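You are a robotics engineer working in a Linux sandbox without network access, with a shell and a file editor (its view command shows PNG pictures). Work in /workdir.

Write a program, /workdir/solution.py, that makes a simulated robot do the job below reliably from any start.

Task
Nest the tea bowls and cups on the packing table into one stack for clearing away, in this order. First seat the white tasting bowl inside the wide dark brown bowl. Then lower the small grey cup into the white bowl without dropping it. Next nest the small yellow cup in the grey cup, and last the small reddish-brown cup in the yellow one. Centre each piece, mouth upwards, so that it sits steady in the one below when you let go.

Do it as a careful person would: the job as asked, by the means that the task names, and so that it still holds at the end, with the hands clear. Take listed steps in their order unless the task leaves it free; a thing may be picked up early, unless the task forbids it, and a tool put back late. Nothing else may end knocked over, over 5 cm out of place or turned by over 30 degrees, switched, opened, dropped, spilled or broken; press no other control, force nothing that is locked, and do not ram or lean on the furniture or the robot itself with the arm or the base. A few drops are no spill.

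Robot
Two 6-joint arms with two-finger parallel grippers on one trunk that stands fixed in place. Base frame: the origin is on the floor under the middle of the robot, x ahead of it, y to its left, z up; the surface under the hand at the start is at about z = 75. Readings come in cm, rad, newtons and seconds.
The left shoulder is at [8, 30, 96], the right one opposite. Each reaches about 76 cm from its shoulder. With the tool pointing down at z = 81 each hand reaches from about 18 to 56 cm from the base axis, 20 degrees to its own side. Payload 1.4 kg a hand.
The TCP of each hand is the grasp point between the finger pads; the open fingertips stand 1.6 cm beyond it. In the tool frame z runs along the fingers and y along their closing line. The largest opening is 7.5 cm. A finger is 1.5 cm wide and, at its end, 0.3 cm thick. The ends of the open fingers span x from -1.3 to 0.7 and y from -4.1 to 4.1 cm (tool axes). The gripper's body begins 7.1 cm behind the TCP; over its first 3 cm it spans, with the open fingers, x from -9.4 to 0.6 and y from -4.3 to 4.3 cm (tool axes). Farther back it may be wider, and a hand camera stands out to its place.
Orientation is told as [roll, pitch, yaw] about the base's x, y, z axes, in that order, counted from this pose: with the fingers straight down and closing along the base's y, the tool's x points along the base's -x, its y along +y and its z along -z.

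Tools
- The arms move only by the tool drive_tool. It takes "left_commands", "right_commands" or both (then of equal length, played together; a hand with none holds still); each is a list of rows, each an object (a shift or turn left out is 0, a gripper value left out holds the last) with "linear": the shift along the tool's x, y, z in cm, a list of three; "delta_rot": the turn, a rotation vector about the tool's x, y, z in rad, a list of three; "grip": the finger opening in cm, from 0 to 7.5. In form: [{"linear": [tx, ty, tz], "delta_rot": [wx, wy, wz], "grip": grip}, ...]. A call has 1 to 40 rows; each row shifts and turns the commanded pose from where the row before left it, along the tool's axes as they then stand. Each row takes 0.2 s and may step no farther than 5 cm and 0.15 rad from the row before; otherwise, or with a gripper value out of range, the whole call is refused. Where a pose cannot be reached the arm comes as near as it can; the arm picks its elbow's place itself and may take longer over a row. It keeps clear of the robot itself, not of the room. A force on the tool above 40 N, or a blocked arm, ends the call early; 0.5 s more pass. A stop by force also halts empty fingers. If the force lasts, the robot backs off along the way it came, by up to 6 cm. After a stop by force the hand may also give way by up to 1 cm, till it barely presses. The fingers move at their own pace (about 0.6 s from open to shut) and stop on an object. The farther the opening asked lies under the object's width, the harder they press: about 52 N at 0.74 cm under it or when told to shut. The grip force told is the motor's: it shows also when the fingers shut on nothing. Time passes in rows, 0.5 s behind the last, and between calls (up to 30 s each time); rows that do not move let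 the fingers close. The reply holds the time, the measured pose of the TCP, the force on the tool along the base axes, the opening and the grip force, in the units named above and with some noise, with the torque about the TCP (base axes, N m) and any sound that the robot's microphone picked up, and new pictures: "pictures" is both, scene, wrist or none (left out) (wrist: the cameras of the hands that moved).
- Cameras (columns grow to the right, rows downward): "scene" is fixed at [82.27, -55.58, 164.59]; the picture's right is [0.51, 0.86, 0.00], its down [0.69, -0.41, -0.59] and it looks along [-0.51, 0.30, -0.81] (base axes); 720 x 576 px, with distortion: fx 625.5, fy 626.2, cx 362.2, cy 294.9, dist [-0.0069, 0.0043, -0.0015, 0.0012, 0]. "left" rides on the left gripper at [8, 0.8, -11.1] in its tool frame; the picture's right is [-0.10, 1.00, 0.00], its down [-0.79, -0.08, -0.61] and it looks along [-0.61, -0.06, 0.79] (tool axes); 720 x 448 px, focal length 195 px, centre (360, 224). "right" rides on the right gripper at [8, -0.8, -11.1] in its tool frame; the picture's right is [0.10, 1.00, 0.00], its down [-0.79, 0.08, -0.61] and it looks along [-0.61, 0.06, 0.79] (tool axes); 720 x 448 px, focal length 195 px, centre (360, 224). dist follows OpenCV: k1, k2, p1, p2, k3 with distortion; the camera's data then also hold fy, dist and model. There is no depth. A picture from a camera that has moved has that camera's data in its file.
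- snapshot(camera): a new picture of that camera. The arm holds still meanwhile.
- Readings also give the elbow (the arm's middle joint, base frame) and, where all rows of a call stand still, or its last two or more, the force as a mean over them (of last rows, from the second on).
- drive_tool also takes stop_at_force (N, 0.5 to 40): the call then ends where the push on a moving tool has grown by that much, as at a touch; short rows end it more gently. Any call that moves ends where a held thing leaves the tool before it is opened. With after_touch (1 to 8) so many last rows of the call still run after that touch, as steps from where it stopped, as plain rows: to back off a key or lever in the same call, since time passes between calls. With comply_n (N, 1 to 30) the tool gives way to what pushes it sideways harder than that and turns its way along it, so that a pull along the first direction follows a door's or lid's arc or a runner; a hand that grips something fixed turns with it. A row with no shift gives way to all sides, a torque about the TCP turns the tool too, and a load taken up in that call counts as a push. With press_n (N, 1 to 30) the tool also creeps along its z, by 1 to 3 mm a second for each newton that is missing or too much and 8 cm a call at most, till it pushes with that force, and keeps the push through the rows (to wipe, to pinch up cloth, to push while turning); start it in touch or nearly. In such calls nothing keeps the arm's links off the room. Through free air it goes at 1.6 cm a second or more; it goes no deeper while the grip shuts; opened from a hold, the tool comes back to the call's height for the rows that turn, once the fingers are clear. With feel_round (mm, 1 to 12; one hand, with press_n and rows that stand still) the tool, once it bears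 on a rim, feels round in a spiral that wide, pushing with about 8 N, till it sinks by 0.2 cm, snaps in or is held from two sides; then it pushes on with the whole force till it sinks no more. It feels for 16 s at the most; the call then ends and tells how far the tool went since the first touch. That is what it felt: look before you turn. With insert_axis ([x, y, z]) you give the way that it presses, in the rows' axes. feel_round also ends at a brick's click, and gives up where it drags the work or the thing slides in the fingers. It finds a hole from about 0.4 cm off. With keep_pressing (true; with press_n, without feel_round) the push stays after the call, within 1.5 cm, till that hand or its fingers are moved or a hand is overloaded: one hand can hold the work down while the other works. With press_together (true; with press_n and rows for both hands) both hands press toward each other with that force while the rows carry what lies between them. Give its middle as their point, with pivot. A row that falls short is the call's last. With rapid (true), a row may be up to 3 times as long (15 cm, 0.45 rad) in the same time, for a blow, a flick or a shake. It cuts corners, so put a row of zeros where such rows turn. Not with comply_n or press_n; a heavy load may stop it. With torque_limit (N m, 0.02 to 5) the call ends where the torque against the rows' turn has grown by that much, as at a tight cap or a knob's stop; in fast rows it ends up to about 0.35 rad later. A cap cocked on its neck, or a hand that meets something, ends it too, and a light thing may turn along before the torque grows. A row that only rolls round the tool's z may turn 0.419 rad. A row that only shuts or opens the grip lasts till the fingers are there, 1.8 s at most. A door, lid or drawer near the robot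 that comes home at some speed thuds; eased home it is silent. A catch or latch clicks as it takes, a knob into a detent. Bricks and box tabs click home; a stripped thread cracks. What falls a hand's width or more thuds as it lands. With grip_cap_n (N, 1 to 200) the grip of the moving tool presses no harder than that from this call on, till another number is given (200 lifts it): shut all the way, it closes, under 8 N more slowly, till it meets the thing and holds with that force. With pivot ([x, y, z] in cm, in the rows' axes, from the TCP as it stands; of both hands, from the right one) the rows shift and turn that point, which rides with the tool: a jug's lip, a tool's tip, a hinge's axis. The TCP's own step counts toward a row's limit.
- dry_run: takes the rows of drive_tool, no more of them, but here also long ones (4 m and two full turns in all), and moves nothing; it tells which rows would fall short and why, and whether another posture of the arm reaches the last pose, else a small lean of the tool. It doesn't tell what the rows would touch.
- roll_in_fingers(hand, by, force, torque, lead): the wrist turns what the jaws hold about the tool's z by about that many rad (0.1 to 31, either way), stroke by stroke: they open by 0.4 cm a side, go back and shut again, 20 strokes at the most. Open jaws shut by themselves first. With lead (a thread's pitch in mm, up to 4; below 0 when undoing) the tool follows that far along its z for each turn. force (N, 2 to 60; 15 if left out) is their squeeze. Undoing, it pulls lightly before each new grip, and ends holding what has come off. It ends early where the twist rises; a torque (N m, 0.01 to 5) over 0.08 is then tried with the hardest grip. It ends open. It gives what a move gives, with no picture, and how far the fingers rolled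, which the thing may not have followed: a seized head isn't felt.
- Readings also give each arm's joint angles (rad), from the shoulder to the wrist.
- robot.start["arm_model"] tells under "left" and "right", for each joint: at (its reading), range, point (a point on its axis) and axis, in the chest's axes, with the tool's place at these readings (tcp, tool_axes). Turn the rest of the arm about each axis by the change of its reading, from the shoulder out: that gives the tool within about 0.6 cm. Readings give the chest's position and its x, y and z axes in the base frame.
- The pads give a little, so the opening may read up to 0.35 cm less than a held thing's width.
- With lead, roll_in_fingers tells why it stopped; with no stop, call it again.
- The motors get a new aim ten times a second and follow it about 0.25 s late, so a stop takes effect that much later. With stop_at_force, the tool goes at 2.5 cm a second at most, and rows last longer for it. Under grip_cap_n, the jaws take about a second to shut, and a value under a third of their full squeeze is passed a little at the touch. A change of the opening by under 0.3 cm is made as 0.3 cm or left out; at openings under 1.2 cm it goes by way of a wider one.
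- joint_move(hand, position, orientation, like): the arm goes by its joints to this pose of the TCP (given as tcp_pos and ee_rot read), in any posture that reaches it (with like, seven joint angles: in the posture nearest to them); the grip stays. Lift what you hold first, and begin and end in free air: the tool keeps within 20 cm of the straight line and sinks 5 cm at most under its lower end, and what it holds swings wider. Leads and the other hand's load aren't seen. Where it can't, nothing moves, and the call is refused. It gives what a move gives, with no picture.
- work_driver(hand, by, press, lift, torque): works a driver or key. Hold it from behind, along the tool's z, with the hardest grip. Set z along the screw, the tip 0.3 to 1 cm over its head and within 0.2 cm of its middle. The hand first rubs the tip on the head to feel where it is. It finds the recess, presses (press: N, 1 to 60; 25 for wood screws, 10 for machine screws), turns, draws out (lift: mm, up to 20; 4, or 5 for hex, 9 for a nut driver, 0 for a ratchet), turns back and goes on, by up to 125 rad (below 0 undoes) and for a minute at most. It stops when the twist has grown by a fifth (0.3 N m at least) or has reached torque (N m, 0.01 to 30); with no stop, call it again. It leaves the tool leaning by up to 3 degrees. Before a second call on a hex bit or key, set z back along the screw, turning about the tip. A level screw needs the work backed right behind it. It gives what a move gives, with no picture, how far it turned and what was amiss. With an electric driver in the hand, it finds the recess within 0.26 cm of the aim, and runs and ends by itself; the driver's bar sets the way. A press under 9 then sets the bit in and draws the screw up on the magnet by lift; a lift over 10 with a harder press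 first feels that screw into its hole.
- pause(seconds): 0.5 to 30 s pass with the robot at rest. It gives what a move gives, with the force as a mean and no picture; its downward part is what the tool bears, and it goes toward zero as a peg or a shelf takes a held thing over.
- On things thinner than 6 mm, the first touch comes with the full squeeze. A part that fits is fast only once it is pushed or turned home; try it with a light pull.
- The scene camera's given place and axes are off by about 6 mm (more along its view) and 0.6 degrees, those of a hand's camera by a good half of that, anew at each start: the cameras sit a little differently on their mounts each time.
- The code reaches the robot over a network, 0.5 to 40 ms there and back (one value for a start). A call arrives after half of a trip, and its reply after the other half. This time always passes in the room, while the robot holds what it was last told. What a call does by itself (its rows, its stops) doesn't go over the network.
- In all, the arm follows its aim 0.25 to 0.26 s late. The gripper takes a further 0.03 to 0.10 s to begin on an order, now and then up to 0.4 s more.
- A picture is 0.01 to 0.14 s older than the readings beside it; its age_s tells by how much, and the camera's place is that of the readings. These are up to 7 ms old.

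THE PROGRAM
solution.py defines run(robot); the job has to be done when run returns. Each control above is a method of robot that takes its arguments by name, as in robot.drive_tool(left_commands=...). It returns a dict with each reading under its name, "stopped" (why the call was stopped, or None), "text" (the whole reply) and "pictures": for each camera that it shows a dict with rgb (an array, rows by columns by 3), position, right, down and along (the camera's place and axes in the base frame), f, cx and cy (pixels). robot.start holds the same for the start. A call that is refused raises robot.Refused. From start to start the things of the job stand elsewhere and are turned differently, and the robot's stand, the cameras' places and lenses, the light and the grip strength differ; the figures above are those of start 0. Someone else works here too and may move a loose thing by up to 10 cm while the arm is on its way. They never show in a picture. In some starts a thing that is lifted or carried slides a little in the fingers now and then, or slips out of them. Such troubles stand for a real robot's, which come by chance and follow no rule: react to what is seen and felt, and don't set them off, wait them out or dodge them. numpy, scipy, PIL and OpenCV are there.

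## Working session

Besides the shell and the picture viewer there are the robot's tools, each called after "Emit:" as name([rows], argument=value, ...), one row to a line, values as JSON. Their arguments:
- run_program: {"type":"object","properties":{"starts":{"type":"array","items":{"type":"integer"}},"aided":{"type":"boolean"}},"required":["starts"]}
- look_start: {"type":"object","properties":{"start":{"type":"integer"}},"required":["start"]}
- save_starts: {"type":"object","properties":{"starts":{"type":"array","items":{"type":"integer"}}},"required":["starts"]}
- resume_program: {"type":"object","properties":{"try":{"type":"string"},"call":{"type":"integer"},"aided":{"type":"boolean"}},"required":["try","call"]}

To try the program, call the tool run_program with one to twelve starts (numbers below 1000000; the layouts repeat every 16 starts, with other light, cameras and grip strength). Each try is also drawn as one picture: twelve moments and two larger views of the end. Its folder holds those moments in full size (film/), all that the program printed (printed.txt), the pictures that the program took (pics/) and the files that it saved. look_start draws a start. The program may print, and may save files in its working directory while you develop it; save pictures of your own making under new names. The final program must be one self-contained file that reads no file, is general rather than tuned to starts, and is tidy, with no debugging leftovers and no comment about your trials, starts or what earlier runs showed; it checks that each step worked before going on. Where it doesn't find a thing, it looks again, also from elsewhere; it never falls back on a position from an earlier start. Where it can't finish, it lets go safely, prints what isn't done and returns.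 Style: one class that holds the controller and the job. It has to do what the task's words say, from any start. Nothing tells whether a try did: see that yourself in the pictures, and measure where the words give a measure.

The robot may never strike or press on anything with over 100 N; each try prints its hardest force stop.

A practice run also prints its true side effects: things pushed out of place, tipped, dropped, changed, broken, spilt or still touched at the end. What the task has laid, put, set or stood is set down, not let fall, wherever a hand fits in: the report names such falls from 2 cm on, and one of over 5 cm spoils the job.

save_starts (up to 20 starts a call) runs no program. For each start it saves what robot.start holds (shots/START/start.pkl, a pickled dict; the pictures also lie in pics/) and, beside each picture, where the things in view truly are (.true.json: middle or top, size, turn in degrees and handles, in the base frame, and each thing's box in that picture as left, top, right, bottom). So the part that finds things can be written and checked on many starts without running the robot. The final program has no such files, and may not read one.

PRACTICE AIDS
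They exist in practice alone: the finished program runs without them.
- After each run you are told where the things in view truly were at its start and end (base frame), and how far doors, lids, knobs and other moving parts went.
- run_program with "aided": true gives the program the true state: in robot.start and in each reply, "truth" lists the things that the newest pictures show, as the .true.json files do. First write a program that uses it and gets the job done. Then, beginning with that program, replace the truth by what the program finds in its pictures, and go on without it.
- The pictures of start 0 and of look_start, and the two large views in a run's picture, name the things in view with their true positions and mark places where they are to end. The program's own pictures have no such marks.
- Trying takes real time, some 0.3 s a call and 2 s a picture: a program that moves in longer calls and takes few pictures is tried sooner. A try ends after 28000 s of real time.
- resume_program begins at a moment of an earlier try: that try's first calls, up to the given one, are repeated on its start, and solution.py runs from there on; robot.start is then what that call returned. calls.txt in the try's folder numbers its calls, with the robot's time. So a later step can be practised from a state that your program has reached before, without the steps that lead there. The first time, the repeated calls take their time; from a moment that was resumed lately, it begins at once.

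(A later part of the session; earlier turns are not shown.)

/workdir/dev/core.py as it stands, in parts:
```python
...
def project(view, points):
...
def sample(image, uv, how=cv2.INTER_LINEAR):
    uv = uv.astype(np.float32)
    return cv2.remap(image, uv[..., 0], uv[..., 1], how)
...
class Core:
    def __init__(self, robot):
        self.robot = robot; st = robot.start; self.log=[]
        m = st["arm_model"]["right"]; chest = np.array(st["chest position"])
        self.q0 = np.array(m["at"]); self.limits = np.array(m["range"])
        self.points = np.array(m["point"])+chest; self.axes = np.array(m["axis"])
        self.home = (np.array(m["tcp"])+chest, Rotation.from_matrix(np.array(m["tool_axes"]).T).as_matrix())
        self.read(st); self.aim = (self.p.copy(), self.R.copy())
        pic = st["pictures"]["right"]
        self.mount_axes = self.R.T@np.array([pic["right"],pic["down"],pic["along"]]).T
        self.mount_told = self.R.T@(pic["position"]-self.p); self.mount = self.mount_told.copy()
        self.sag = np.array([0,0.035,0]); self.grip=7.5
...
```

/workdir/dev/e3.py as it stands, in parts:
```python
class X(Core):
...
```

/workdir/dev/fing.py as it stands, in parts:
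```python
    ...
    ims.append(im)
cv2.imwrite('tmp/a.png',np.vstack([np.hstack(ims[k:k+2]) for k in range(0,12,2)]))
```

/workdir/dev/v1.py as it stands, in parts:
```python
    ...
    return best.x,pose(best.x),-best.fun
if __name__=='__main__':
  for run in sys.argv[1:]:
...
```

```bash
cd /workdir; cat dev/e3.py; cat runs/006_start0/printed.txt | head -150
```

```text
class X(Core):
    def init_truth(s):
        T=s.robot.start['truth'];s.at={}
        g=lambda n:[np.array(t['centre']) for t in T if t['name']==n]
        s.at['brown']=g('slop bowl')[0];s.at['white']=g('tasting bowl')[0];c=g('tea cup')
        s.at['grey']=max(c,key=lambda p:p[1]);s.at['yellow']=min(c,key=lambda p:p[0]);s.at['red']=[p for p in c if p is not s.at['grey'] and p is not s.at['yellow']][0]
        for n in s.at: s.at[n][2]=75+SHAPES[n].height-SHAPES[n].lip
    def tr(s,tag):
        r=s.robot.snapshot(camera='scene')
        print('   TRUE',tag,[(t['name'][:5],t['centre'],t['tilt']) for t in r['truth'] if t['name'] in('slop bowl','tasting bowl','tea cup')])
    def see(s,name,c,tag,**kw):
        v=s.look(tag+' '+name);f=find_rim(v,name,c,**kw)
        print(f"   see {name} c={f['centre']} n={np.degrees(f['normal'][:2])} tool={v['tool'].T@(f['centre']-v['tcp'])} q={f['q']:.2f} seen={f['seen']:.2f} sd={np.sqrt(np.diag(f['cov']))*[1,1,1,57,57]}")
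        s.draw(v,[f],tag+'_'+name);return v,f
    def pick(s,name,depth,pitch,g0,g1,**kw):
        c=s.at[name];az=s.az(c);R=ori(az,np.radians(pitch));tip=R@[-.05,0,1.6];sh=SHAPES[name]
        s.move([*s.p[:2],max(s.p[2],88)],s.true_R(),tag='up')
        s.move([*(c-tip)[:2],88],R,tag='over',grip=g0)
        v,f=s.see(name,c,'hi',s_n=.02);c=f['centre']
        s.move(c-tip+UP*(sh.lip+1.2),R,tag='hover',tol=.15)
        v,f=s.see(name,c,'hover',s_n=.02,span=.6);c=f['centre']
        s.move(c-tip+UP*(sh.lip-depth),R,tag='in',tol=.1,step=1)
        v,f=s.see(name,c,'in',s_n=.02,span=.4);c=f['centre']
        s.set_grip(g1,**kw);s.tr('gripped')
        v,f=s.see(name,c,'grip',s_n=.05,span=.4);h=v['tool'].T@(f['centre']-v['tcp'])
        s.move(s.p+UP*2,R,tag='lift',step=.5);s.tr('lifted')
        v,f=s.see(name,s.p+s.true_R()@h,'lift',s_n=.1,span=.6)
        s.move([*s.p[:2],88],R,tag='lift',step=1)
        v,f=s.see(name,s.p+s.true_R()@h,'lift',s_n=.1,span=.6);s.tr('high')
        s.h=v['tool'].T@(f['centre']-v['tcp']);s.pitch=pitch;s.g0=g0
    def put(s,name,c):
        R=ori(s.az(c),np.radians(s.pitch));p=c-R@s.h
        s.move([*p[:2],max(88,p[2]+3.5)],R,tag='carry',step=1.5)
        s.move(p+UP*3,R,tag='above',tol=.1,step=1.5);s.tr('above')
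        s.see(name,s.p+s.true_R()@s.h,'above',s_n=.1,span=.6)
        s.move(p+UP*1.2,R,tag='near',tol=.1,step=1)
        for k in range(9):
            s.drive([(s.aim[0]-UP*.25,s.aim[1])],hold=3);s.show('down',f'lag={s.p-s.aim[0]} over={s.p[2]-p[2]:.2f}')
            if s.p[2]-s.aim[0][2]>.9: break
        s.tr('down');s.see(name,s.p+s.true_R()@s.h,'down',s_n=.1,span=.6)
        s.set_grip(s.g0);s.tr('released')
        s.move(s.p+UP*4,R,tag='off',step=1)
        v,f=s.see(name,c,'after',s_n=.1,span=1);s.at[name]=f['centre'];s.tr('after')
def run(robot):
    s=X(robot);s.init_truth()
    try:
        pics=[robot.start['pictures']['right']]
        s.move([42,-24,92],ori(0,0));pics.append(s.look('cal'))
        c=s.at['brown'];s.move([c[0],c[1],91],ori(s.az(c),.2));pics.append(s.look('cal'))
        s.calibrate(pics)
        for k in range(2):
            v,f=s.see('brown',c,'survey',s_n=.1);s.level(v,f)
        v,f=s.see('brown',c,'survey',s_n=.01);b=f['centre']
        s.pick('white',1.3,17,4.6,6.6)
        s.put('white',np.r_[b[:2],75.9+4.4])
        s.pick('grey',1.2,21,2.8,4.5)
        s.put('grey',s.at['white']+UP*(.8+3.18-4.4))
        s.pick('yellow',1.2,17,2.8,4.5)
        s.put('yellow',s.at['grey']+UP*1.2)
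        s.pick('red',1.2,19,2.8,4.5)
        s.put('red',s.at['yellow']+UP*1.2)
    finally: s.save()
 0             t=3.0 p=[ 42.6  -23.77  92.1 ] err=[0.6  0.23 0.1 ] lag=[ -3.99   2.98   0.   -21.39  15.91  -1.14  -6.2 ] F=[-5.1 -2.1 -1.3] op=7.51 gf=0.0
 0             t=5.3 p=[ 42.1  -41.36  90.86] err=[-0.3  -0.06 -0.14] lag=[ 6.16 12.54  0.   -3.87  5.8   7.2   7.96] F=[-1.7  0.7 -0.9] op=7.51 gf=0.1
mount [ 0.26 -0.5  -0.01] -0.6518630385398865
   see brown c=[ 42.43 -41.77  81.02] n=[0.83 0.72] tool=[ 1.47 -0.2   9.72] q=0.83 seen=0.79 sd=[0.03 0.02 0.04 0.43 0.65]
   level [ 0.72 -0.83  0.  ] [0.43 0.65]
   sag [0.93 1.42 0.  ]
   see brown c=[ 42.57 -41.65  81.03] n=[0.09 0.08] tool=[ 1.47 -0.2   9.71] q=0.83 seen=0.78 sd=[0.04 0.02 0.04 0.44 0.68]
   level [ 0.08 -0.09  0.  ] [0.45 0.69]
   sag [1.03 1.36 0.  ]
   see brown c=[ 42.59 -41.62  81.02] n=[-0.04 -0.04] tool=[ 1.47 -0.2   9.72] q=0.84 seen=0.79 sd=[0.03 0.02 0.03 0.34 0.44]
up 0           t=6.8 p=[ 42.1  -41.36  90.88] err=[0.   0.   0.02] lag=[ 6.84 11.62  0.   -4.02  6.37  6.99  8.53] F=[ 2.   0.2 -0.6] op=7.51 gf=0.0
over 0         t=9.8 p=[ 37.29 -12.26  88.35] err=[-0.46 -0.11  0.35] lag=[-1.62 -6.67  0.    2.35  8.17 -5.66  5.73] F=[-3.7 -2.3 -0.5] op=4.59 gf=0.0
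   see white c=[ 38.33 -11.27  79.32] n=[-0.59 -1.03] tool=[1.34 0.32 9.01] q=0.92 seen=1.07 sd=[0.03 0.03 0.06 0.44 0.42]
hover 0        t=11.1 p=[ 37.64 -11.63  81.95] err=[-0.24 -0.11 -0.39] lag=[ -4.92 -12.02   0.    -3.96  -2.2   -5.55  -7.53] F=[-0.4 -1.3  3.4] op=4.59 gf=0.0
hover 1        t=11.9 p=[ 38.14 -11.5   82.52] err=[0.26 0.02 0.18] lag=[-7.84 16.58  0.   -1.76  3.   -7.11 -6.07] F=[ 0.6  1.6 -2.4] op=4.59 gf=0.1
hover 2        t=12.6 p=[ 37.91 -11.48  82.31] err=[ 0.03  0.04 -0.03] lag=[-5.76 15.57  0.   -8.16  0.6  -4.66 -2.6 ] F=[ 4.1  2.  -1.1] op=4.59 gf=0.2
   see white c=[ 38.24 -11.29  79.45] n=[-0.28 -0.59] tool=[ 0.43 -0.    2.85] q=0.82 seen=0.90 sd=[0.03 0.02 0.04 0.35 0.33]
in 0           t=14.1 p=[ 37.41 -11.64  79.55] err=[-0.38 -0.1  -0.41] lag=[ -2.57 -10.53   0.    -4.28   2.63   3.17   3.58] F=[-1.5 -1.4  3.4] op=4.59 gf=0.0
in 1           t=15.3 p=[ 37.99 -11.59  80.18] err=[ 0.2  -0.05  0.22] lag=[ 0.15 11.07  0.    1.92  5.83  1.36 -5.22] F=[ 3.7  2.9 -2.9] op=4.59 gf=0.1
in 2           t=16.2 p=[ 37.71 -11.54  79.87] err=[-0.08  0.   -0.09] lag=[ -2.85 -12.13   0.   -10.48   4.46   1.54  -5.63] F=[ 0.7 -0.3  1.5] op=4.59 gf=0.0
   see white c=[ 38.22 -11.33  79.32] n=[ 0.04 -0.02] tool=[-0.39 -0.08  0.65] q=0.77 seen=0.80 sd=[0.03 0.02 0.03 0.33 0.29]
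grip 6.6       t=22.5 p=[ 37.61 -11.57  79.78]  F=[ 0.48 -0.16  2.15] op=5.51 gf=0.1
   TRUE gripped [('tasti', [38.2, -11.9, 77.4], 0), ('slop ', [42.4, -41.3, 78.1], 0), ('tea c', [58.8, -20.6, 76.7], 0), ('tea c', [45.8, -53.9, 76.7], 0), ('tea c', [55.1, -41.9, 76.7], 0)]
   see white c=[ 38.14 -11.26  79.37] n=[ 0.15 -0.41] tool=[-0.49  0.01  0.56] q=0.78 seen=0.65 sd=[0.04 0.03 0.03 0.35 0.32]
lift 0         t=25.0 p=[ 37.65 -11.5   81.83] err=[0.04 0.07 0.05] lag=[-1.48 18.33  0.    9.93 -1.45 -3.35 -0.13] F=[ 5.6  1.6 -4.3] op=5.55 gf=0.1
   TRUE lifted [('tasti', [38.1, -11.8, 79.3], 0), ('slop ', [42.4, -41.3, 78.1], 0), ('tea c', [58.8, -20.6, 76.7], 0), ('tea c', [45.8, -53.9, 76.7], 0), ('tea c', [55.1, -41.9, 76.7], 0)]
   see white c=[ 38.21 -11.14  81.51] n=[-1.06 -0.79] tool=[-0.52  0.01  0.55] q=0.86 seen=0.63 sd=[0.03 0.03 0.03 0.4  0.3 ]
lift 0         t=27.2 p=[ 37.64 -11.6   87.87] err=[-0.01 -0.1  -0.13] lag=[-3.22 21.9   0.   10.52 -0.62 -4.02  5.82] F=[ 1.5  1.1 -3.6] op=5.59 gf=0.1
   see white c=[ 38.07 -11.37  87.53] n=[-0.88  0.09] tool=[-0.4  -0.03  0.44] q=0.89 seen=0.65 sd=[0.03 0.03 0.03 0.33 0.29]
   TRUE high [('tasti', [38.0, -11.8, 85.3], 1), ('slop ', [42.4, -41.3, 78.1], 0), ('tea c', [58.8, -20.6, 76.7], 0), ('tea c', [45.8, -53.9, 76.7], 0), ('tea c', [55.1, -41.9, 76.7], 0)]
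carry 0        t=32.3 p=[ 42.   -41.34  87.67] err=[-0.11  0.1  -0.33] lag=[ 5.55 -3.31  0.    7.89  4.3  -2.82 -4.35] F=[ 0.2  0.9 -1.6] op=5.62 gf=0.1
above 0        t=33.6 p=[ 41.77 -41.89  82.96] err=[-0.34 -0.45 -0.64] lag=[ -0.84  -6.54   0.     0.43 -14.02  13.18  -6.34] F=[ 0.2 -1.5  2.3] op=5.7 gf=0.1
above 1        t=34.6 p=[ 41.89 -41.66  83.34] err=[-0.22 -0.22 -0.26] lag=[ -9.44  20.06   0.    10.63 -10.05  19.37  -6.69] F=[ 1.9 -1.2 -4.1] op=5.7 gf=0.1
above 2        t=35.3 p=[ 42.31 -41.49  83.67] err=[ 0.2  -0.05  0.07] lag=[-8.88 21.53  0.    6.06  3.78 18.55 -7.03] F=[-3.5 -0.3 -2.5] op=5.7 gf=0.0
above 3        t=36.0 p=[ 42.27 -41.48  83.7 ] err=[ 0.16 -0.04  0.1 ] lag=[ -8.32  17.99   0.   -10.77  -2.25  15.73  -7.38] F=[ 4.3 -2.9 -1.2] op=5.7 gf=0.0
   TRUE above [('tasti', [42.7, -41.5, 81.2], 3), ('slop ', [41.2, -31.3, 78.1], 0), ('tea c', [58.8, -20.6, 76.7], 0), ('tea c', [45.8, -53.9, 76.7], 0), ('tea c', [55.1, -41.9, 76.7], 0)]
   see white c=[ 42.74 -41.61  83.32] n=[-3.26 -0.24] tool=[-0.35  0.02  0.51] q=0.89 seen=0.70 sd=[0.04 0.01 0.04 0.43 0.31]
near 0         t=37.7 p=[ 42.05 -41.73  81.42] err=[-0.06 -0.29 -0.38] lag=[-7.76 -9.31  0.   -8.12 -9.71 13.18 -5.72] F=[-5.7  0.2  0.4] op=5.7 gf=0.1
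near 1         t=38.7 p=[ 42.13 -41.58  81.51] err=[ 0.02 -0.14 -0.29] lag=[ -7.2   24.29   0.     5.08 -10.42  19.37  -6.07] F=[-0.3 -0.7 -4. ] op=5.7 gf=0.0
near 2         t=39.4 p=[ 42.05 -41.52  81.63] err=[-0.06 -0.08 -0.17] lag=[ -6.64  27.99   0.   -10.32 -14.12  25.55  -6.41] F=[ 0.2  0.  -2.5] op=5.7 gf=0.0
near 3         t=40.2 p=[ 42.16 -41.39  81.88] err=[0.05 0.05 0.08] lag=[ -6.08  24.68   0.    -9.45 -15.83  22.73  -4.76] F=[ 2.9 -2.3 -2.4] op=5.7 gf=0.0
down           t=41.5 p=[ 42.16 -41.39  81.84] lag=[ 0.17 -0.72 -0.41] over=1.24 F=[ 4.6  -2.52 -1.92] op=5.7 gf=0.1
down           t=42.9 p=[ 42.18 -41.39  81.75] lag=[ 0.19 -0.72 -0.25] over=1.15 F=[ 3.77 -2.27 -1.13] op=5.7 gf=0.1
down           t=44.2 p=[ 42.1  -41.37  81.59] lag=[ 0.11 -0.7  -0.16] over=0.99 F=[ 3.49 -1.7  -0.99] op=5.7 gf=0.2
down           t=45.6 p=[ 42.14 -41.4   81.52] lag=[ 0.15 -0.73  0.02] over=0.92 F=[ 1.92 -1.58  0.26] op=5.7 gf=0.2
down           t=46.9 p=[ 42.11 -41.35  81.35] lag=[ 0.12 -0.68  0.1 ] over=0.75 F=[ 1.56 -1.9   0.67] op=5.7 gf=0.1
down           t=48.3 p=[ 42.14 -41.33  81.27] lag=[ 0.15 -0.66  0.27] over=0.67 F=[-1.03 -1.16  0.8 ] op=5.7 gf=0.0
down           t=49.6 p=[ 42.17 -41.32  81.08] lag=[ 0.18 -0.65  0.33] over=0.48 F=[-0.08 -1.42  1.13] op=5.7 gf=0.1
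down           t=51.0 p=[ 42.16 -41.35  80.75] lag=[ 0.17 -0.68  0.25] over=0.15 F=[ 1.03 -1.42  0.54] op=5.7 gf=0.1
down           t=52.3 p=[ 42.18 -41.28  80.54] lag=[ 0.19 -0.61  0.29] over=-0.06 F=[-0.16 -1.43  1.44] op=5.7 gf=0.1
   TRUE down [('tasti', [42.6, -41.4, 78.1], 3), ('slop ', [41.1, -30.7, 78.1], 0), ('tea c', [58.8, -20.6, 76.7], 0), ('tea c', [45.8, -53.9, 76.7], 0), ('tea c', [55.1, -41.9, 76.7], 0)]
   see white c=[ 42.55 -41.41  80.21] n=[-3.55 -0.73] tool=[-0.3   0.02  0.42] q=0.79 seen=0.72 sd=[0.05 0.02 0.04 0.41 0.32]
grip 4.6       t=54.0 p=[ 42.15 -41.08  80.37]  F=[ 0.57 -0.83  1.  ] op=4.62 gf=0.1
   TRUE released [('tasti', [42.9, -41.3, 77.3], 0), ('slop ', [41.1, -30.7, 78.1], 0), ('tea c', [58.8, -20.6, 76.7], 0), ('tea c', [45.8, -53.9, 76.7], 0), ('tea c', [55.1, -41.9, 76.7], 0)]
off 0          t=55.8 p=[ 42.39 -40.96  84.67] err=[0.24 0.12 0.3 ] lag=[-3.97  9.88  0.   10.   -6.03 -9.61 -2.46] F=[ 0.  -0.2 -2.7] op=4.62 gf=0.0
   see white c=[ 43.1  -41.52  79.42] n=[-0.19  0.09] tool=[ 0.78 -0.37  5.23] q=0.80 seen=1.02 sd=[0.04 0.02 0.05 0.41 0.39]
   TRUE after [('tasti', [42.9, -41.3, 77.3], 0), ('slop ', [41.1, -30.7, 78.1], 0), ('tea c', [58.8, -20.6, 76.7], 0), ('tea c', [45.8, -53.9, 76.7], 0), ('tea c', [55.1, -41.9, 76.7], 0)]
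up 0           t=57.0 p=[ 42.59 -40.97  88.32] err=[ 0.2  -0.01  0.32] lag=[-3.66  9.94  0.   11.07 -7.7   3.11 -1.5 ] F=[-0.9  0.6 -2.1] op=4.62 gf=0.1
over 0         t=59.7 p=[ 58.24 -20.89  87.98] err=[ 0.05 -0.18 -0.02] lag=[ -7.05 -22.26   0.    23.33 -16.34   2.21   4.04] F=[-11.3  -2.3  -1.9] op=2.85 gf=0.0
   see grey c=[ 59.   -20.17  78.34] n=[-0.61 -0.26] tool=[2.66 0.6  9.3 ] q=0.82 seen=1.07 sd=[0.06 0.02 0.08 0.54 0.62]
hover 0        t=61.2 p=[ 58.06 -20.47  80.92] err=[-0.33 -0.19 -0.32] lag=[ -7.6  -21.27   0.     3.13   0.86   2.5   -9.01] F=[-6.1 -1.7  2.1] op=2.85 gf=0.0
hover 1        t=62.0 p=[ 58.33 -20.16  80.86] err=[-0.06  0.12 -0.38] lag=[-5.2  -8.53  0.    0.33  2.06  2.99 -6.01] F=[-7.7 -2.2  0.5] op=2.85 gf=0.1
hover 2        t=62.7 p=[ 58.14 -20.47  80.61] err=[-0.25 -0.19 -0.63] lag=[ 1.4  21.33  0.   -1.07 -2.34  2.45  0.79] F=[ 1.4  0.3 -1.7] op=2.85 gf=0.0
hover 3        t=63.5 p=[ 58.51 -20.14  81.45] err=[0.12 0.14 0.21] lag=[-1.6  20.07  0.    6.33 -4.94  2.95 -5.81] F=[-4.2 -1.5 -2.8] op=2.85 gf=0.0
   see grey c=[ 59.11 -20.21  78.42] n=[-0.6  -0.25] tool=[ 0.56 -0.19  3.03] q=0.80 seen=0.91 sd=[0.05 0.02 0.04 0.4  0.42]
in 0           t=65.3 p=[ 58.25 -20.44  78.57] err=[-0.25 -0.13 -0.34] lag=[  3.48 -19.     0.     1.56  -3.82  -1.17  -3.8 ] F=[-0.2  0.   2. ] op=2.85 gf=0.0
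in 1           t=66.1 p=[ 58.47 -20.41  78.64] err=[-0.03 -0.1  -0.27] lag=[  1.97 -14.01   0.     9.76  -5.62  -2.51   6.81] F=[-11.9  -2.3   1. ] op=2.85 gf=0.1
in 2           t=67.0 p=[ 58.51 -20.4   78.87] err=[ 0.01 -0.09 -0.04] lag=[ 0.46 13.6   0.   12.   -8.28 -2.58  4.83] F=[ 3.3  0.6 -2.3] op=2.85 gf=0.1
   see grey c=[ 59.04 -20.4   78.45] n=[0.74 0.23] tool=[-0.35 -0.12  0.54] q=0.75 seen=0.57 sd=[0.06 0.02 0.04 0.55 0.43]
grip 4.5       t=73.3 p=[ 58.52 -20.42  78.91]  F=[ 2.92  0.76 -1.86] op=3.74 gf=0.1
   TRUE gripped [('tasti', [42.9, -41.3, 77.3], 0), ('slop ', [41.1, -30.7, 78.1], 0), ('tea c', [58.8, -20.6, 76.8], 1), ('tea c', [45.8, -53.9, 76.7], 0), ('tea c', [55.1, -41.9, 76.7], 0)]
   see grey c=[ 59.12 -20.37  78.41] n=[-1.03  1.01] tool=[-0.39 -0.08  0.65] q=0.73 seen=0.50 sd=[0.1  0.02 0.07 0.67 0.5 ]
lift 0         t=75.1 p=[ 58.68 -20.41  81.13] err=[0.16 0.01 0.22] lag=[-0.94 17.65  0.    3.9   1.18 -3.94  2.81] F=[ 8.2  0.5 -1.7] op=3.74 gf=0.1
   TRUE lifted [('tasti', [42.9, -41.3, 77.3], 0), ('slop ', [41.1, -30.7, 78.1], 0), ('tea c', [58.9, -20.6, 79.0], 1), ('tea c', [45.8, -53.9, 76.7], 0), ('tea c', [55.1, -41.9, 76.7], 0)]
   see grey c=[ 59.02 -20.4   80.75] n=[-0.64  1.09] tool=[-0.24 -0.06  0.46] q=0.84 seen=0.51 sd=[0.06 0.02 0.04 0.67 0.36]
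lift 0         t=77.5 p=[ 58.54 -20.45  88.14] err=[-0.14 -0.04  0.14] lag=[  0.04  -0.46   0.    39.15 -19.96  -3.15   2.14] F=[-1.6 -1.4 -3. ] op=3.77 gf=0.0
   see grey c=[ 59.1  -20.36  87.67] n=[-1.54  1.02] tool=[-0.37 -0.02  0.65] q=0.83 seen=0.53 sd=[0.07 0.02 0.05 0.62 0.37]
   TRUE high [('tasti', [42.9, -41.3, 77.3], 0), ('slop ', [41.1, -30.7, 78.1], 0), ('tea c', [58.8, -20.6, 86.0], 1), ('tea c', [45.8, -53.9, 76.7], 0), ('tea c', [55.1, -41.9, 76.7], 0)]
carry 0        t=81.8 p=[ 42.31 -41.51  87.82] err=[-0.24 -0.18 -0.18] lag=[ 2.16 16.41  0.   -7.12  4.4   2.93 -1.59] F=[ 5.4 -0.7 -0.7] op=3.77 gf=0.1
above 0        t=83.5 p=[ 42.02 -41.1   81.62] err=[-0.53  0.23 -0.86] lag=[-2.84 -3.81  0.    2.84 -4.33  4.08 -5.73] F=[-7.1  0.9  1. ] op=3.77 gf=0.1
above 1        t=84.5 p=[ 42.45 -41.39  82.21] err=[-0.1  -0.06 -0.27] lag=[-0.84 19.79  0.   11.04 -6.13 -1.86 -5.47] F=[-0.6  1.  -3.1] op=3.77 gf=0.0
above 2        t=85.2 p=[ 42.7  -41.34  82.67] err=[ 0.15 -0.01  0.19] lag=[-2.84 15.98  0.    8.88 -5.46 -0.32 -2.2 ] F=[ 3.3 -1.8 -3.9] op=3.77 gf=0.1
above 3        t=86.2 p=[ 42.1  -41.11  82.07] err=[-0.45  0.22 -0.41] lag=[ -0.67 -10.41   0.     0.64  -4.79   1.48   3.07] F=[ 1.4 -0.8  1.3] op=3.77 gf=0.2
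   TRUE above [('tasti', [42.9, -41.3, 77.3], 0), ('slop ', [41.1, -30.7, 78.1], 0), ('tea c', [42.4, -41.1, 80.1], 0), ('tea c', [45.8, -53.9, 76.7], 0), ('tea c', [55.1, -41.9, 76.7], 0)]
   see grey c=[ 42.51 -41.25  81.67] n=[-0.51 -0.24] tool=[-0.26 -0.01  0.5 ] q=0.92 seen=0.53 sd=[0.06 0.02 0.04 0.72 0.34]
near 0         t=87.3 p=[ 42.18 -41.43  80.21] err=[-0.37 -0.1  -0.47] lag=[-0.84 -9.32  0.   -5.09  1.09 -1.42 -1.66] F=[0.8 0.2 1.7] op=3.77 gf=0.0
near 1         t=88.7 p=[ 42.66 -41.37  80.72] err=[ 0.11 -0.04  0.04] lag=[-4.84 18.28  0.    2.11  2.29 -5.32 -6.53] F=[ 5.7 -2.  -3.1] op=3.77 gf=0.1
near 2         t=89.4 p=[ 42.39 -41.3   80.59] err=[-0.16  0.03 -0.09] lag=[-5.67 16.96  0.   -7.29  4.89 -4.24 -8.26] F=[ 5.  -2.2 -1.8] op=3.77 gf=0.0
near 3         t=90.4 p=[ 42.69 -41.24  80.74] err=[0.14 0.09 0.06] lag=[-3.47 14.74  0.   13.11  0.05 -3.04 -3.  ] F=[ 0.5 -1.4 -2.1] op=3.77 gf=0.1
down           t=91.7 p=[ 42.89 -41.28  80.77] lag=[-0.49  0.1  -0.6 ] over=1.29 F=[-0.61 -0.36 -1.2 ] op=3.77 gf=0.1
down           t=93.0 p=[ 43.07 -41.35  80.8 ] lag=[-0.31  0.03 -0.32] over=1.32 F=[ 0.8  -0.51 -0.52] op=3.81 gf=0.0
down           t=94.4 p=[ 43.14 -41.38  80.83] lag=[-0.24 -0.   -0.04] over=1.35 F=[ 0.14 -0.26  0.31] op=3.81 gf=0.2
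down           t=95.7 p=[ 43.12 -41.4   80.72] lag=[-0.26 -0.02  0.1 ] over=1.24 F=[ 0.18 -0.32  1.81] op=3.81 gf=0.0
down           t=97.1 p=[ 43.12 -41.39  80.6 ] lag=[-0.26 -0.01  0.23] over=1.12 F=[-0.67 -0.25  2.18] op=3.81 gf=0.0
down           t=98.4 p=[ 43.06 -41.39  80.3 ] lag=[-0.32 -0.01  0.18] over=0.82 F=[-0.74  0.55  2.22] op=3.81 gf=0.0
down           t=99.8 p=[ 43.09 -41.35  80.08] lag=[-0.29  0.03  0.21] over=0.60 F=[-0.83 -0.38  2.1 ] op=3.81 gf=0.0
down           t=101.1 p=[ 43.14 -41.39  79.83] lag=[-0.24 -0.01  0.21] over=0.35 F=[-1.09 -0.23  2.32] op=3.81 gf=0.0
down           t=102.5 p=[ 43.14 -41.38  79.54] lag=[-0.24 -0.    0.17] over=0.06 F=[-0.21 -0.17  1.93] op=3.81 gf=0.1
   TRUE down [('tasti', [43.1, -41.4, 77.3], 0), ('slop ', [41.1, -30.7, 78.1], 0), ('tea c', [43.4, -41.3, 77.5], 1), ('tea c', [45.8, -53.9, 76.7], 0), ('tea c', [55.1, -41.9, 76.7], 0)]
   see grey c=[ 43.5  -41.55  79.13] n=[-2.1  1.2] tool=[-0.23 -0.03  0.54] q=0.88 seen=0.53 sd=[0.06 0.02 0.04 0.67 0.38]
grip 2.8       t=104.2 p=[ 43.24 -41.42  79.59]  F=[-0.27  0.15  1.25] op=2.81 gf=0.0
   TRUE released [('tasti', [43.1, -41.4, 77.3], 0), ('slop ', [41.1, -30.7, 78.1], 0), ('tea c', [43.3, -41.4, 77.2], 0), ('tea c', [45.8, -53.9, 76.7], 0), ('tea c', [55.1, -41.9, 76.7], 0)]
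off 0          t=106.0 p=[ 43.41 -41.41  83.97] err=[0.17 0.01 0.38] lag=[ -2.25   4.63   0.    16.29 -10.23  -1.01   6.52] F=[-0.4 -0.1 -2. ] op=2.81 gf=0.0
   see grey c=[ 43.54 -41.55  78.85] n=[-0.16  0.35] tool=[ 1.74 -0.07  4.8 ] q=0.85 seen=1.08 sd=[0.06 0.02 0.06 0.47 0.51]
   TRUE after [('tasti', [43.1, -41.4, 77.3], 0), ('slop ', [41.1, -30.7, 78.1], 0), ('tea c', [43.3, -41.4, 77.2], 0), ('tea c', [45.8, -53.9, 76.7], 0), ('tea c', [55.1, -41.9, 76.7], 0)]
up 0           t=107.3 p=[ 43.66 -41.53  88.4 ] err=[ 0.25 -0.12  0.4 ] lag=[-3.33 11.85  0.    5.39 -4.88 -2.22  0.75] F=[ 5.2 -2.4 -1.1] op=2.81 gf=0.1
over 0         t=109.0 p=[ 45.44 -53.96  87.96] err=[ 0.08 -0.33 -0.04] lag=[ 0.1  -9.96  0.    5.23 -7.37 -2.09 -9.35] F=[-8.   5.7 -1.4] op=2.81 gf=0.0
   see yellow c=[ 45.92 -54.44  78.19] n=[-0.35 -0.34] tool=[ 2.26 -0.19  9.51] q=0.90 seen=1.09 sd=[0.04 0.02 0.07 0.57 0.57]
hover 0        t=110.5 p=[ 45.13 -54.11  80.63] err=[-0.35  0.07 -0.5 ] lag=[  1.99 -13.96   0.    -0.08  -4.07  -3.48  -8.92] F=[-0.1  0.8  2.3] op=2.81 gf=0.1
hover 1        t=111.2 p=[ 45.37 -54.    81.06] err=[-0.11  0.18 -0.07] lag=[-2.01 14.64  0.   13.12  0.13 -3.96 -4.49] F=[-2.2  1.3 -2.1] op=2.81 gf=0.1
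hover 2        t=112.0 p=[ 45.84 -54.36  81.39] err=[ 0.36 -0.18  0.26] lag=[-0.02 10.67  0.   12.03 -5.27 -3.44  3.23] F=[ 3.3 -2.3 -1.4] op=2.81 gf=0.1
hover 3        t=112.7 p=[ 45.52 -54.38  81.26] err=[ 0.04 -0.2   0.13] lag=[ -2.02 -14.56   0.    10.95  -7.34  -0.93   1.67] F=[-4.5  3.8  1.6] op=2.81 gf=0.0
   see yellow c=[ 45.86 -54.46  78.26] n=[-0.53  0.28] tool=[0.58 0.09 2.92] q=0.84 seen=0.90 sd=[0.05 0.02 0.05 0.46 0.44]
in 0           t=114.2 p=[ 45.18 -53.99  78.38] err=[-0.23  0.2  -0.41] lag=[ -1.06 -12.59   0.    -3.41  -0.12   0.8   -1.96] F=[-5.  3.  2.] op=2.81 gf=0.0
in 1           t=115.3 p=[ 45.79 -54.33  79.17] err=[ 0.38 -0.14  0.38] lag=[-0.09 14.01  0.   -8.21  6.08 -4.6  -5.44] F=[-2.2  2.4 -1.3] op=2.81 gf=0.1
in 2           t=116.1 p=[ 45.35 -54.11  78.59] err=[-0.06  0.08 -0.2 ] lag=[ 0.89 14.5   0.   -2.61 -1.98 -1.75 -2.08] F=[-0.1  0.5 -0.3] op=2.81 gf=0.0
in 3           t=116.8 p=[ 45.72 -54.36  79.17] err=[ 0.31 -0.17  0.38] lag=[ 1.86 12.03  0.   -1.21 -0.92  3.2   4.16] F=[ 3.9 -2.6 -2.8] op=2.81 gf=0.1
   see yellow c=[ 45.85 -54.37  78.38] n=[-0.08  0.25] tool=[0.11 0.08 0.75] q=0.81 seen=0.81 sd=[0.05 0.02 0.04 0.43 0.38]
grip 4.5       t=123.2 p=[ 45.75 -54.36  79.19]  F=[ 0.53 -0.33 -1.37] op=4.0 gf=0.0
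   TRUE gripped [('tasti', [43.1, -41.4, 77.3], 0), ('slop ', [41.1, -30.7, 78.1], 0), ('tea c', [43.3, -41.4, 77.2], 0), ('tea c', [46.0, -54.1, 76.8], 2), ('tea c', [55.1, -41.9, 76.7], 0)]
   see yellow c=[ 46.16 -54.65  78.39] n=[ 1.62 -0.3 ] tool=[-0.25 -0.    0.9 ] q=0.81 seen=0.57 sd=[0.09 0.05 0.08 0.55 0.48]
lift 0         t=125.1 p=[ 45.76 -54.4   81.11] err=[ 0.01 -0.04 -0.08] lag=[ 0.19 17.11  0.   15.03 -8.25  2.62 -5.24] F=[ 0.2  0.3 -2.9] op=4.0 gf=0.0
   TRUE lifted [('tasti', [43.1, -41.4, 77.3], 0), ('slop ', [41.1, -30.7, 78.1], 0), ('tea c', [43.3, -41.4, 77.2], 0), ('tea c', [46.0, -54.0, 78.7], 3), ('tea c', [55.1, -41.9, 76.7], 0)]
   see yellow c=[ 46.07 -54.57  80.39] n=[ 2.23 -1.51] tool=[-0.15  0.    0.77] q=0.86 seen=0.58 sd=[0.06 0.03 0.05 0.52 0.4 ]
lift 0         t=127.2 p=[ 45.85 -54.27  87.98] err=[ 0.09  0.13 -0.02] lag=[  3.16  15.11   0.    17.3  -10.53   2.43   0.13] F=[-0.3 -1.1 -2.6] op=4.0 gf=0.1
   see yellow c=[ 46.29 -54.53  87.11] n=[ 2.31 -0.52] tool=[-0.25 -0.01  0.93] q=0.76 seen=0.57 sd=[0.09 0.05 0.08 0.61 0.49]
   TRUE high [('tasti', [43.1, -41.4, 77.3], 0), ('slop ', [41.1, -30.7, 78.1], 0), ('tea c', [43.3, -41.4, 77.2], 0), ('tea c', [46.0, -54.0, 85.6], 3), ('tea c', [55.1, -41.9, 76.7], 0)]
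carry 0        t=130.0 p=[ 42.97 -41.17  87.82] err=[-0.08  0.22 -0.18] lag=[-0.73 17.41  0.   -6.76  1.24 -3.55 -1.49] F=[ 6.  -2.5  0.3] op=4.0 gf=0.0
above 0        t=131.3 p=[ 42.59 -41.4   83.37] err=[-0.46 -0.01 -0.49] lag=[  2.31 -11.97   0.    -3.41   4.25  -4.07  -1.46] F=[-1.3  1.4  1.3] op=4.0 gf=0.1
above 1        t=132.3 p=[ 43.16 -41.32  83.79] err=[ 0.11  0.07 -0.07] lag=[-1.69 16.63  0.    9.79  2.52 -2.61 -4.26] F=[ 0.1 -0.1 -3. ] op=4.0 gf=0.2
above 2        t=133.0 p=[ 43.32 -41.55  83.92] err=[ 0.27 -0.16  0.06] lag=[ 1.31 19.66  0.    1.38  0.77 -3.15 -4.72] F=[-0.7  0.2 -2.1] op=4.0 gf=0.0
above 3        t=133.8 p=[ 42.95 -41.3   83.87] err=[-0.1   0.09  0.01] lag=[-1.69 15.7   0.   -4.61 -0.98 -1.7  -4.18] F=[ 6.  -2.2 -0.8] op=4.0 gf=0.0
   TRUE above [('tasti', [43.1, -41.4, 77.3], 0), ('slop ', [41.1, -30.7, 78.1], 0), ('tea c', [43.3, -41.4, 77.2], 0), ('tea c', [43.1, -41.2, 81.5], 3), ('tea c', [55.1, -41.9, 76.7], 0)]
   see yellow c=[ 43.58 -41.41  82.83] n=[ 0.37 -1.85] tool=[-0.39  0.1   1.11] q=0.88 seen=0.57 sd=[0.08 0.02 0.06 0.59 0.41]
near 0         t=135.3 p=[ 42.65 -41.43  81.57] err=[-0.4  -0.04 -0.49] lag=[  2.31 -15.16   0.     4.46  -8.44  -0.2   -3.63] F=[1.4 0.8 1.2] op=4.0 gf=0.1
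near 1         t=136.1 p=[ 42.78 -41.23  81.69] err=[-0.27  0.16 -0.37] lag=[ -1.69 -11.14   0.    19.66 -12.88   1.24  -1.11] F=[-4.8  0.2 -0.4] op=4.0 gf=0.1
near 2         t=137.0 p=[ 42.98 -41.49  82.11] err=[-0.07 -0.1   0.05] lag=[ 1.31 15.44  0.    9.97  0.79 -1.31 -0.66] F=[-1.6  0.4 -4.1] op=4.0 gf=0.0
near 3         t=137.8 p=[ 42.91 -41.3   81.93] err=[-0.14  0.09 -0.13] lag=[-1.69 15.29  0.   -6.74  4.36  0.06 -5.26] F=[ 6.2 -2.7 -1.9] op=4.0 gf=0.1
down           t=139.1 p=[ 42.86 -41.27  81.76] lag=[-0.14 -0.03 -0.36] over=0.90 F=[ 1.04 -1.25 -0.44] op=4.0 gf=0.0
down           t=140.4 p=[ 42.91 -41.28  81.66] lag=[-0.09 -0.04 -0.21] over=0.80 F=[ 2.22 -1.09  0.  ] op=4.0 gf=0.0
down           t=141.8 p=[ 42.94 -41.28  81.64] lag=[-0.06 -0.04  0.02] over=0.78 F=[ 0.62 -0.5   1.14] op=4.0 gf=0.1
down           t=143.1 p=[ 43.04 -41.29  81.59] lag=[ 0.04 -0.05  0.22] over=0.73 F=[ 0.76 -0.54  1.47] op=4.0 gf=0.1
down           t=144.5 p=[ 43.12 -41.33  81.45] lag=[ 0.12 -0.09  0.33] over=0.59 F=[-0.16 -0.56  1.99] op=4.0 gf=0.1
down           t=145.8 p=[ 43.12 -41.32  81.43] lag=[ 0.12 -0.08  0.56] over=0.57 F=[-0.4  -0.73  3.37] op=4.03 gf=0.0
down           t=147.2 p=[ 43.13 -41.34  81.4 ] lag=[ 0.13 -0.1   0.78] over=0.54 F=[ 1.24 -0.61  5.09] op=4.03 gf=0.1
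down           t=148.5 p=[ 43.15 -41.35  81.39] lag=[ 0.15 -0.11  1.02] over=0.53 F=[-1.91  0.03  6.06] op=4.03 gf=0.0
   TRUE down [('tasti', [43.2, -41.4, 77.3], 0), ('slop ', [41.1, -30.7, 78.1], 0), ('tea c', [43.2, -41.2, 77.3], 3), ('tea c', [43.3, -41.3, 79.2], 2), ('tea c', [55.1, -41.9, 76.7], 0)]
   see yellow c=[ 43.96 -41.49  80.27] n=[-1.06 -1.13] tool=[-0.47  0.11  1.26] q=0.87 seen=0.58 sd=[0.09 0.03 0.07 0.61 0.45]
grip 2.8       t=150.2 p=[ 43.22 -41.38  80.76]  F=[-0.4  -0.23  2.72] op=2.74 gf=0.0
   TRUE released [('tasti', [43.2, -41.4, 77.3], 0), ('slop ', [41.1, -30.7, 78.1], 0), ('tea c', [43.2, -41.2, 77.2], 0), ('tea c', [43.2, -41.2, 79.1], 1), ('tea c', [55.1, -41.9, 76.7], 0)]
```

View /workdir/start0/pics/000_scene.png

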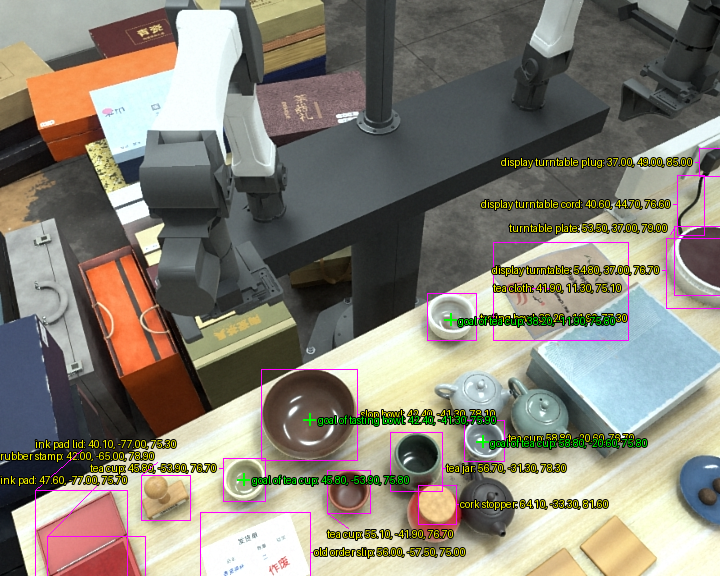

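```bash
cd /workdir; ls runs/006_start0 runs/006_start0/pics | head -120; ls shots/0 shots/0/pics; cat shots/0/pics/*scene*.true.json | head -80; ls tmp
```

```text
runs/006_start0:
calls.txt
d01_survey_brown.jpg
d02_survey_brown.jpg
d03_survey_brown.jpg
d04_hi_white.jpg
d05_hover_white.jpg
d06_in_white.jpg
d07_grip_white.jpg
d08_lift_white.jpg
d09_lift_white.jpg
d10_above_white.jpg
d11_down_white.jpg
d12_after_white.jpg
d13_hi_grey.jpg
d14_hover_grey.jpg
d15_in_grey.jpg
d16_grip_grey.jpg
d17_lift_grey.jpg
d18_lift_grey.jpg
d19_above_grey.jpg
d20_down_grey.jpg
d21_after_grey.jpg
d22_hi_yellow.jpg
d23_hover_yellow.jpg
d24_in_yellow.jpg
d25_grip_yellow.jpg
d26_lift_yellow.jpg
d27_lift_yellow.jpg
d28_above_yellow.jpg
d29_down_yellow.jpg
d30_after_yellow.jpg
d31_hi_red.jpg
d32_hover_red.jpg
d33_in_red.jpg
d34_grip_red.jpg
d35_lift_red.jpg
d36_lift_red.jpg
d37_above_red.jpg
d38_down_red.jpg
d39_after_red.jpg
film
film.png
log.pkl
pics
printed.txt
solution.py

runs/006_start0/pics:
000_left.json
000_left.png
000_right.json
000_right.png
000_scene.json
000_scene.png
002_right.json
002_right.png
005_right.json
005_right.png
006_right.json
006_right.png
007_right.json
007_right.png
008_right.json
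008_right.png
011_right.json
011_right.png
016_right.json
016_right.png
021_right.json
021_right.png
024_scene.json
024_scene.png
025_right.json
025_right.png
027_scene.json
027_scene.png
028_right.json
028_right.png
030_right.json
030_right.png
031_scene.json
031_scene.png
038_scene.json
038_scene.png
039_right.json
039_right.png
056_scene.json
056_scene.png
057_right.json
057_right.png
059_scene.json
059_scene.png
061_right.json
061_right.png
062_scene.json
062_scene.png
065_right.json
065_right.png
071_right.json
071_right.png
076_right.json
076_right.png
079_scene.json
079_scene.png
080_right.json
080_right.png
082_scene.json
082_scene.png
083_right.json
083_right.png
085_right.json
085_right.png
086_scene.json
086_scene.png
093_scene.json
093_scene.png
094_right.json
094_right.png
111_scene.json
shots/0:
pics
start.pkl

shots/0/pics:
000_left.json
000_left.png
000_left.true.json
000_right.json
000_right.png
000_right.true.json
000_scene.json
000_scene.png
000_scene.true.json
{"time_s": 0.0, "things": [{"name": "tasting bowl", "centre": [38.2, -11.9, 77.3], "size": [8.1, 8.1, 4.7], "yaw": 15.0, "tilt": 0, "foot_top_z": [75.0, 79.7], "box": [427, 293, 476, 340]}, {"name": "slop bowl", "centre": [42.4, -41.3, 78.1], "size": [14.0, 14.0, 6.2], "yaw": -4.0, "tilt": 0, "foot_top_z": [75.0, 81.2], "box": [261, 369, 357, 460]}, {"name": "tea cup", "centre": [58.8, -20.6, 76.7], "size": [6.0, 6.0, 3.4], "yaw": 90.0, "tilt": 0, "foot_top_z": [75.0, 78.4], "box": [464, 420, 504, 461]}, {"name": "tea cup", "centre": [45.8, -53.9, 76.7], "size": [6.0, 6.0, 3.4], "yaw": -80.0, "tilt": 0, "foot_top_z": [75.0, 78.4], "box": [223, 458, 265, 501]}, {"name": "tea cup", "centre": [55.1, -41.9, 76.7], "size": [6.0, 6.0, 3.4], "yaw": -103.0, "tilt": 0, "foot_top_z": [75.0, 78.4], "box":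 [327, 470, 370, 513]}, {"name": "display turntable plug", "centre": [37.0, 49.0, 85.0], "size": [3.6, 4.0, 4.3], "yaw": 90.0, "tilt": 90, "foot_top_z": [83.0, 87.0], "box": [699, 148, 726, 176]}, {"name": "display turntable cord", "centre": [40.6, 44.7, 76.6], "corners": [[37.9, 48.8, 80.6], [45.1, 37.0, 76.0], [45.1, 37.0, 76.0], [38.8, 49.4, 76.5]], "top_z": 82.0, "box": [677, 175, 704, 235]}, {"name": "rubber stamp", "centre": [42.0, -65.0, 78.9], "size": [6.2, 3.2, 7.8], "yaw": 90.0, "tilt": 0, "foot_top_z": [75.0, 82.8], "handles": [[42.0, -65.0, 81.1]], "box": [141, 475, 190, 520]}, {"name": "turntable plate", "centre": [53.5, 37.0, 79.0], "moves": "turns", "axis": [0.0, 0.0, 1.0], "pivot": [53.5, 37.0, 78.6], "now": -0.0, "shut_open": [0.0, 360.0], "box": [674, 226, 730, 295]}, {"name": "tea cloth", "centre": [41.9, 11.3, 75.1], "corners": [[33.0, 1.8, 75.2], [48.0, -0.9, 75.1], [51.4, 20.6, 75.1], [36.4, 23.2, 75.1]], "top_z": 75.3, "own_corners": [[48.0, -0.9, 75.1], [51.4, 20.6, 75.1], [36.4, 23.2, 75.1], [33.0, 1.8, 75.2]], "lies_open": 1.0, "box": [493, 242, 628, 340]}, {"name": "display turntable", "centre": [54.8, 37.0, 76.7], "size": [16.4, 19.0, 3.4], "yaw": 90.0, "tilt": 0, "foot_top_z": [75.0, 78.4], "box": [666, 238, 730, 308]}, {"name": "old order slip", "centre": [56.0, -57.5, 75.0], "corners": [[50.6, -63.3, 75.0], [59.6, -64.6, 75.0], [61.4, -51.7, 75.0], [52.4, -50.4, 75.0]], "top_z": 75.1, "own_corners": [[59.6, -64.6, 75.0], [61.4, -51.7, 75.0], [52.4, -50.4, 75.0], [50.6, -63.3, 75.0]], "lies_open": 1.0, "box": [200, 512, 310, 590]}, {"name": "tea jar", "centre": [56.7, -31.3, 78.3], "size": [7.5, 7.5, 6.6], "yaw": 90.0, "tilt": 0, "foot_top_z": [75.0, 81.6], "box": [390, 432, 442, 491]}, {"name": "ink pad lid", "centre": [40.1, -77.0, 75.3],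 "handles": [[36.4, -77.0, 75.3]], "moves": "turns", "axis": [0.0, -1.0, 0.0], "pivot": [43.8, -77.0, 75.9], "now": 180.0, "shut_open": [0.0, 180.0], "box": [35, 490, 127, 577]}, {"name": "cork stopper", "centre": [64.1, -33.3, 81.6], "size": [5.0, 5.0, 1.9], "yaw": 90.0, "tilt": 0, "foot_top_z": [80.6, 82.5], "box": [418, 485, 456, 524]}, {"name": "ink pad", "centre": [47.6, -77.0, 75.7], "size": [11.0, 7.2, 1.4], "yaw": 90.0, "tilt": 0, "foot_top_z": [75.0, 76.4], "box": [47, 536, 145, 589]}]}a.png
b.png
f.png
g.png
m0.png
m1.png
m2.png
m3.png
z.png
```

```bash
cd /workdir; cat > dev/rect.py <<'EOF'
import sys,pickle,json,glob
sys.path.insert(0,'dev')
from core import *
def load(s,cam):
    st=pickle.load(open(f'shots/{s}/start.pkl','rb'));pic=st['pictures'][cam]
    axes=np.array([pic["right"],pic["down"],pic["along"]]).T
    return dict(pic,axes=axes,place=np.array(pic['position'])),st
def truth(s):
    T=json.load(open(f'shots/{s}/pics/000_scene.true.json'))['things']
    g=lambda n:[np.array(t['centre']) for t in T if t['name']==n]
    at={}
    at['brown']=g('slop bowl')[0];at['white']=g('tasting bowl')[0];c=g('tea cup')
    at['grey']=max(c,key=lambda p:p[1]);at['yellow']=min(c,key=lambda p:p[0]);at['red']=[p for p in c if p is not at['grey'] and p is not at['yellow']][0]
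    return at
def rect(v,z,k=6,X=(28,76),Y=(-70,4)):
    xs=np.arange(X[1],X[0],-1/k);ys=np.arange(Y[1],Y[0],-1/k)
    G=np.stack(np.meshgrid(xs,ys,indexing='ij'),-1);P=np.dstack([G,np.full(G.shape[:2],z)])
    return sample(v['rgb'],project(v,P),cv2.INTER_CUBIC)
if __name__=='__main__':
    cam=sys.argv[1];ims=[]
    for s in map(int,sys.argv[2:]):
        v,st=load(s,cam);im=rect(v,78.2)[...,::-1].copy();cv2.putText(im,str(s),(5,20),0,.7,(255,0,255),2);ims.append(im)
    cv2.imwrite('tmp/a.png',np.vstack([np.hstack(ims[i:i+4]) for i in range(0,len(ims),4)]))
    print(v.keys())
EOF
python3 dev/rect.py scene 0 1 2 3 4 5 6 7 8 9 10 11 12 13 14 15
```

```text
dict_keys(['position', 'right', 'down', 'along', 'f', 'cx', 'cy', 'fy', 'dist', 'model', 'age_s', 'rgb', 'axes', 'place'])
```

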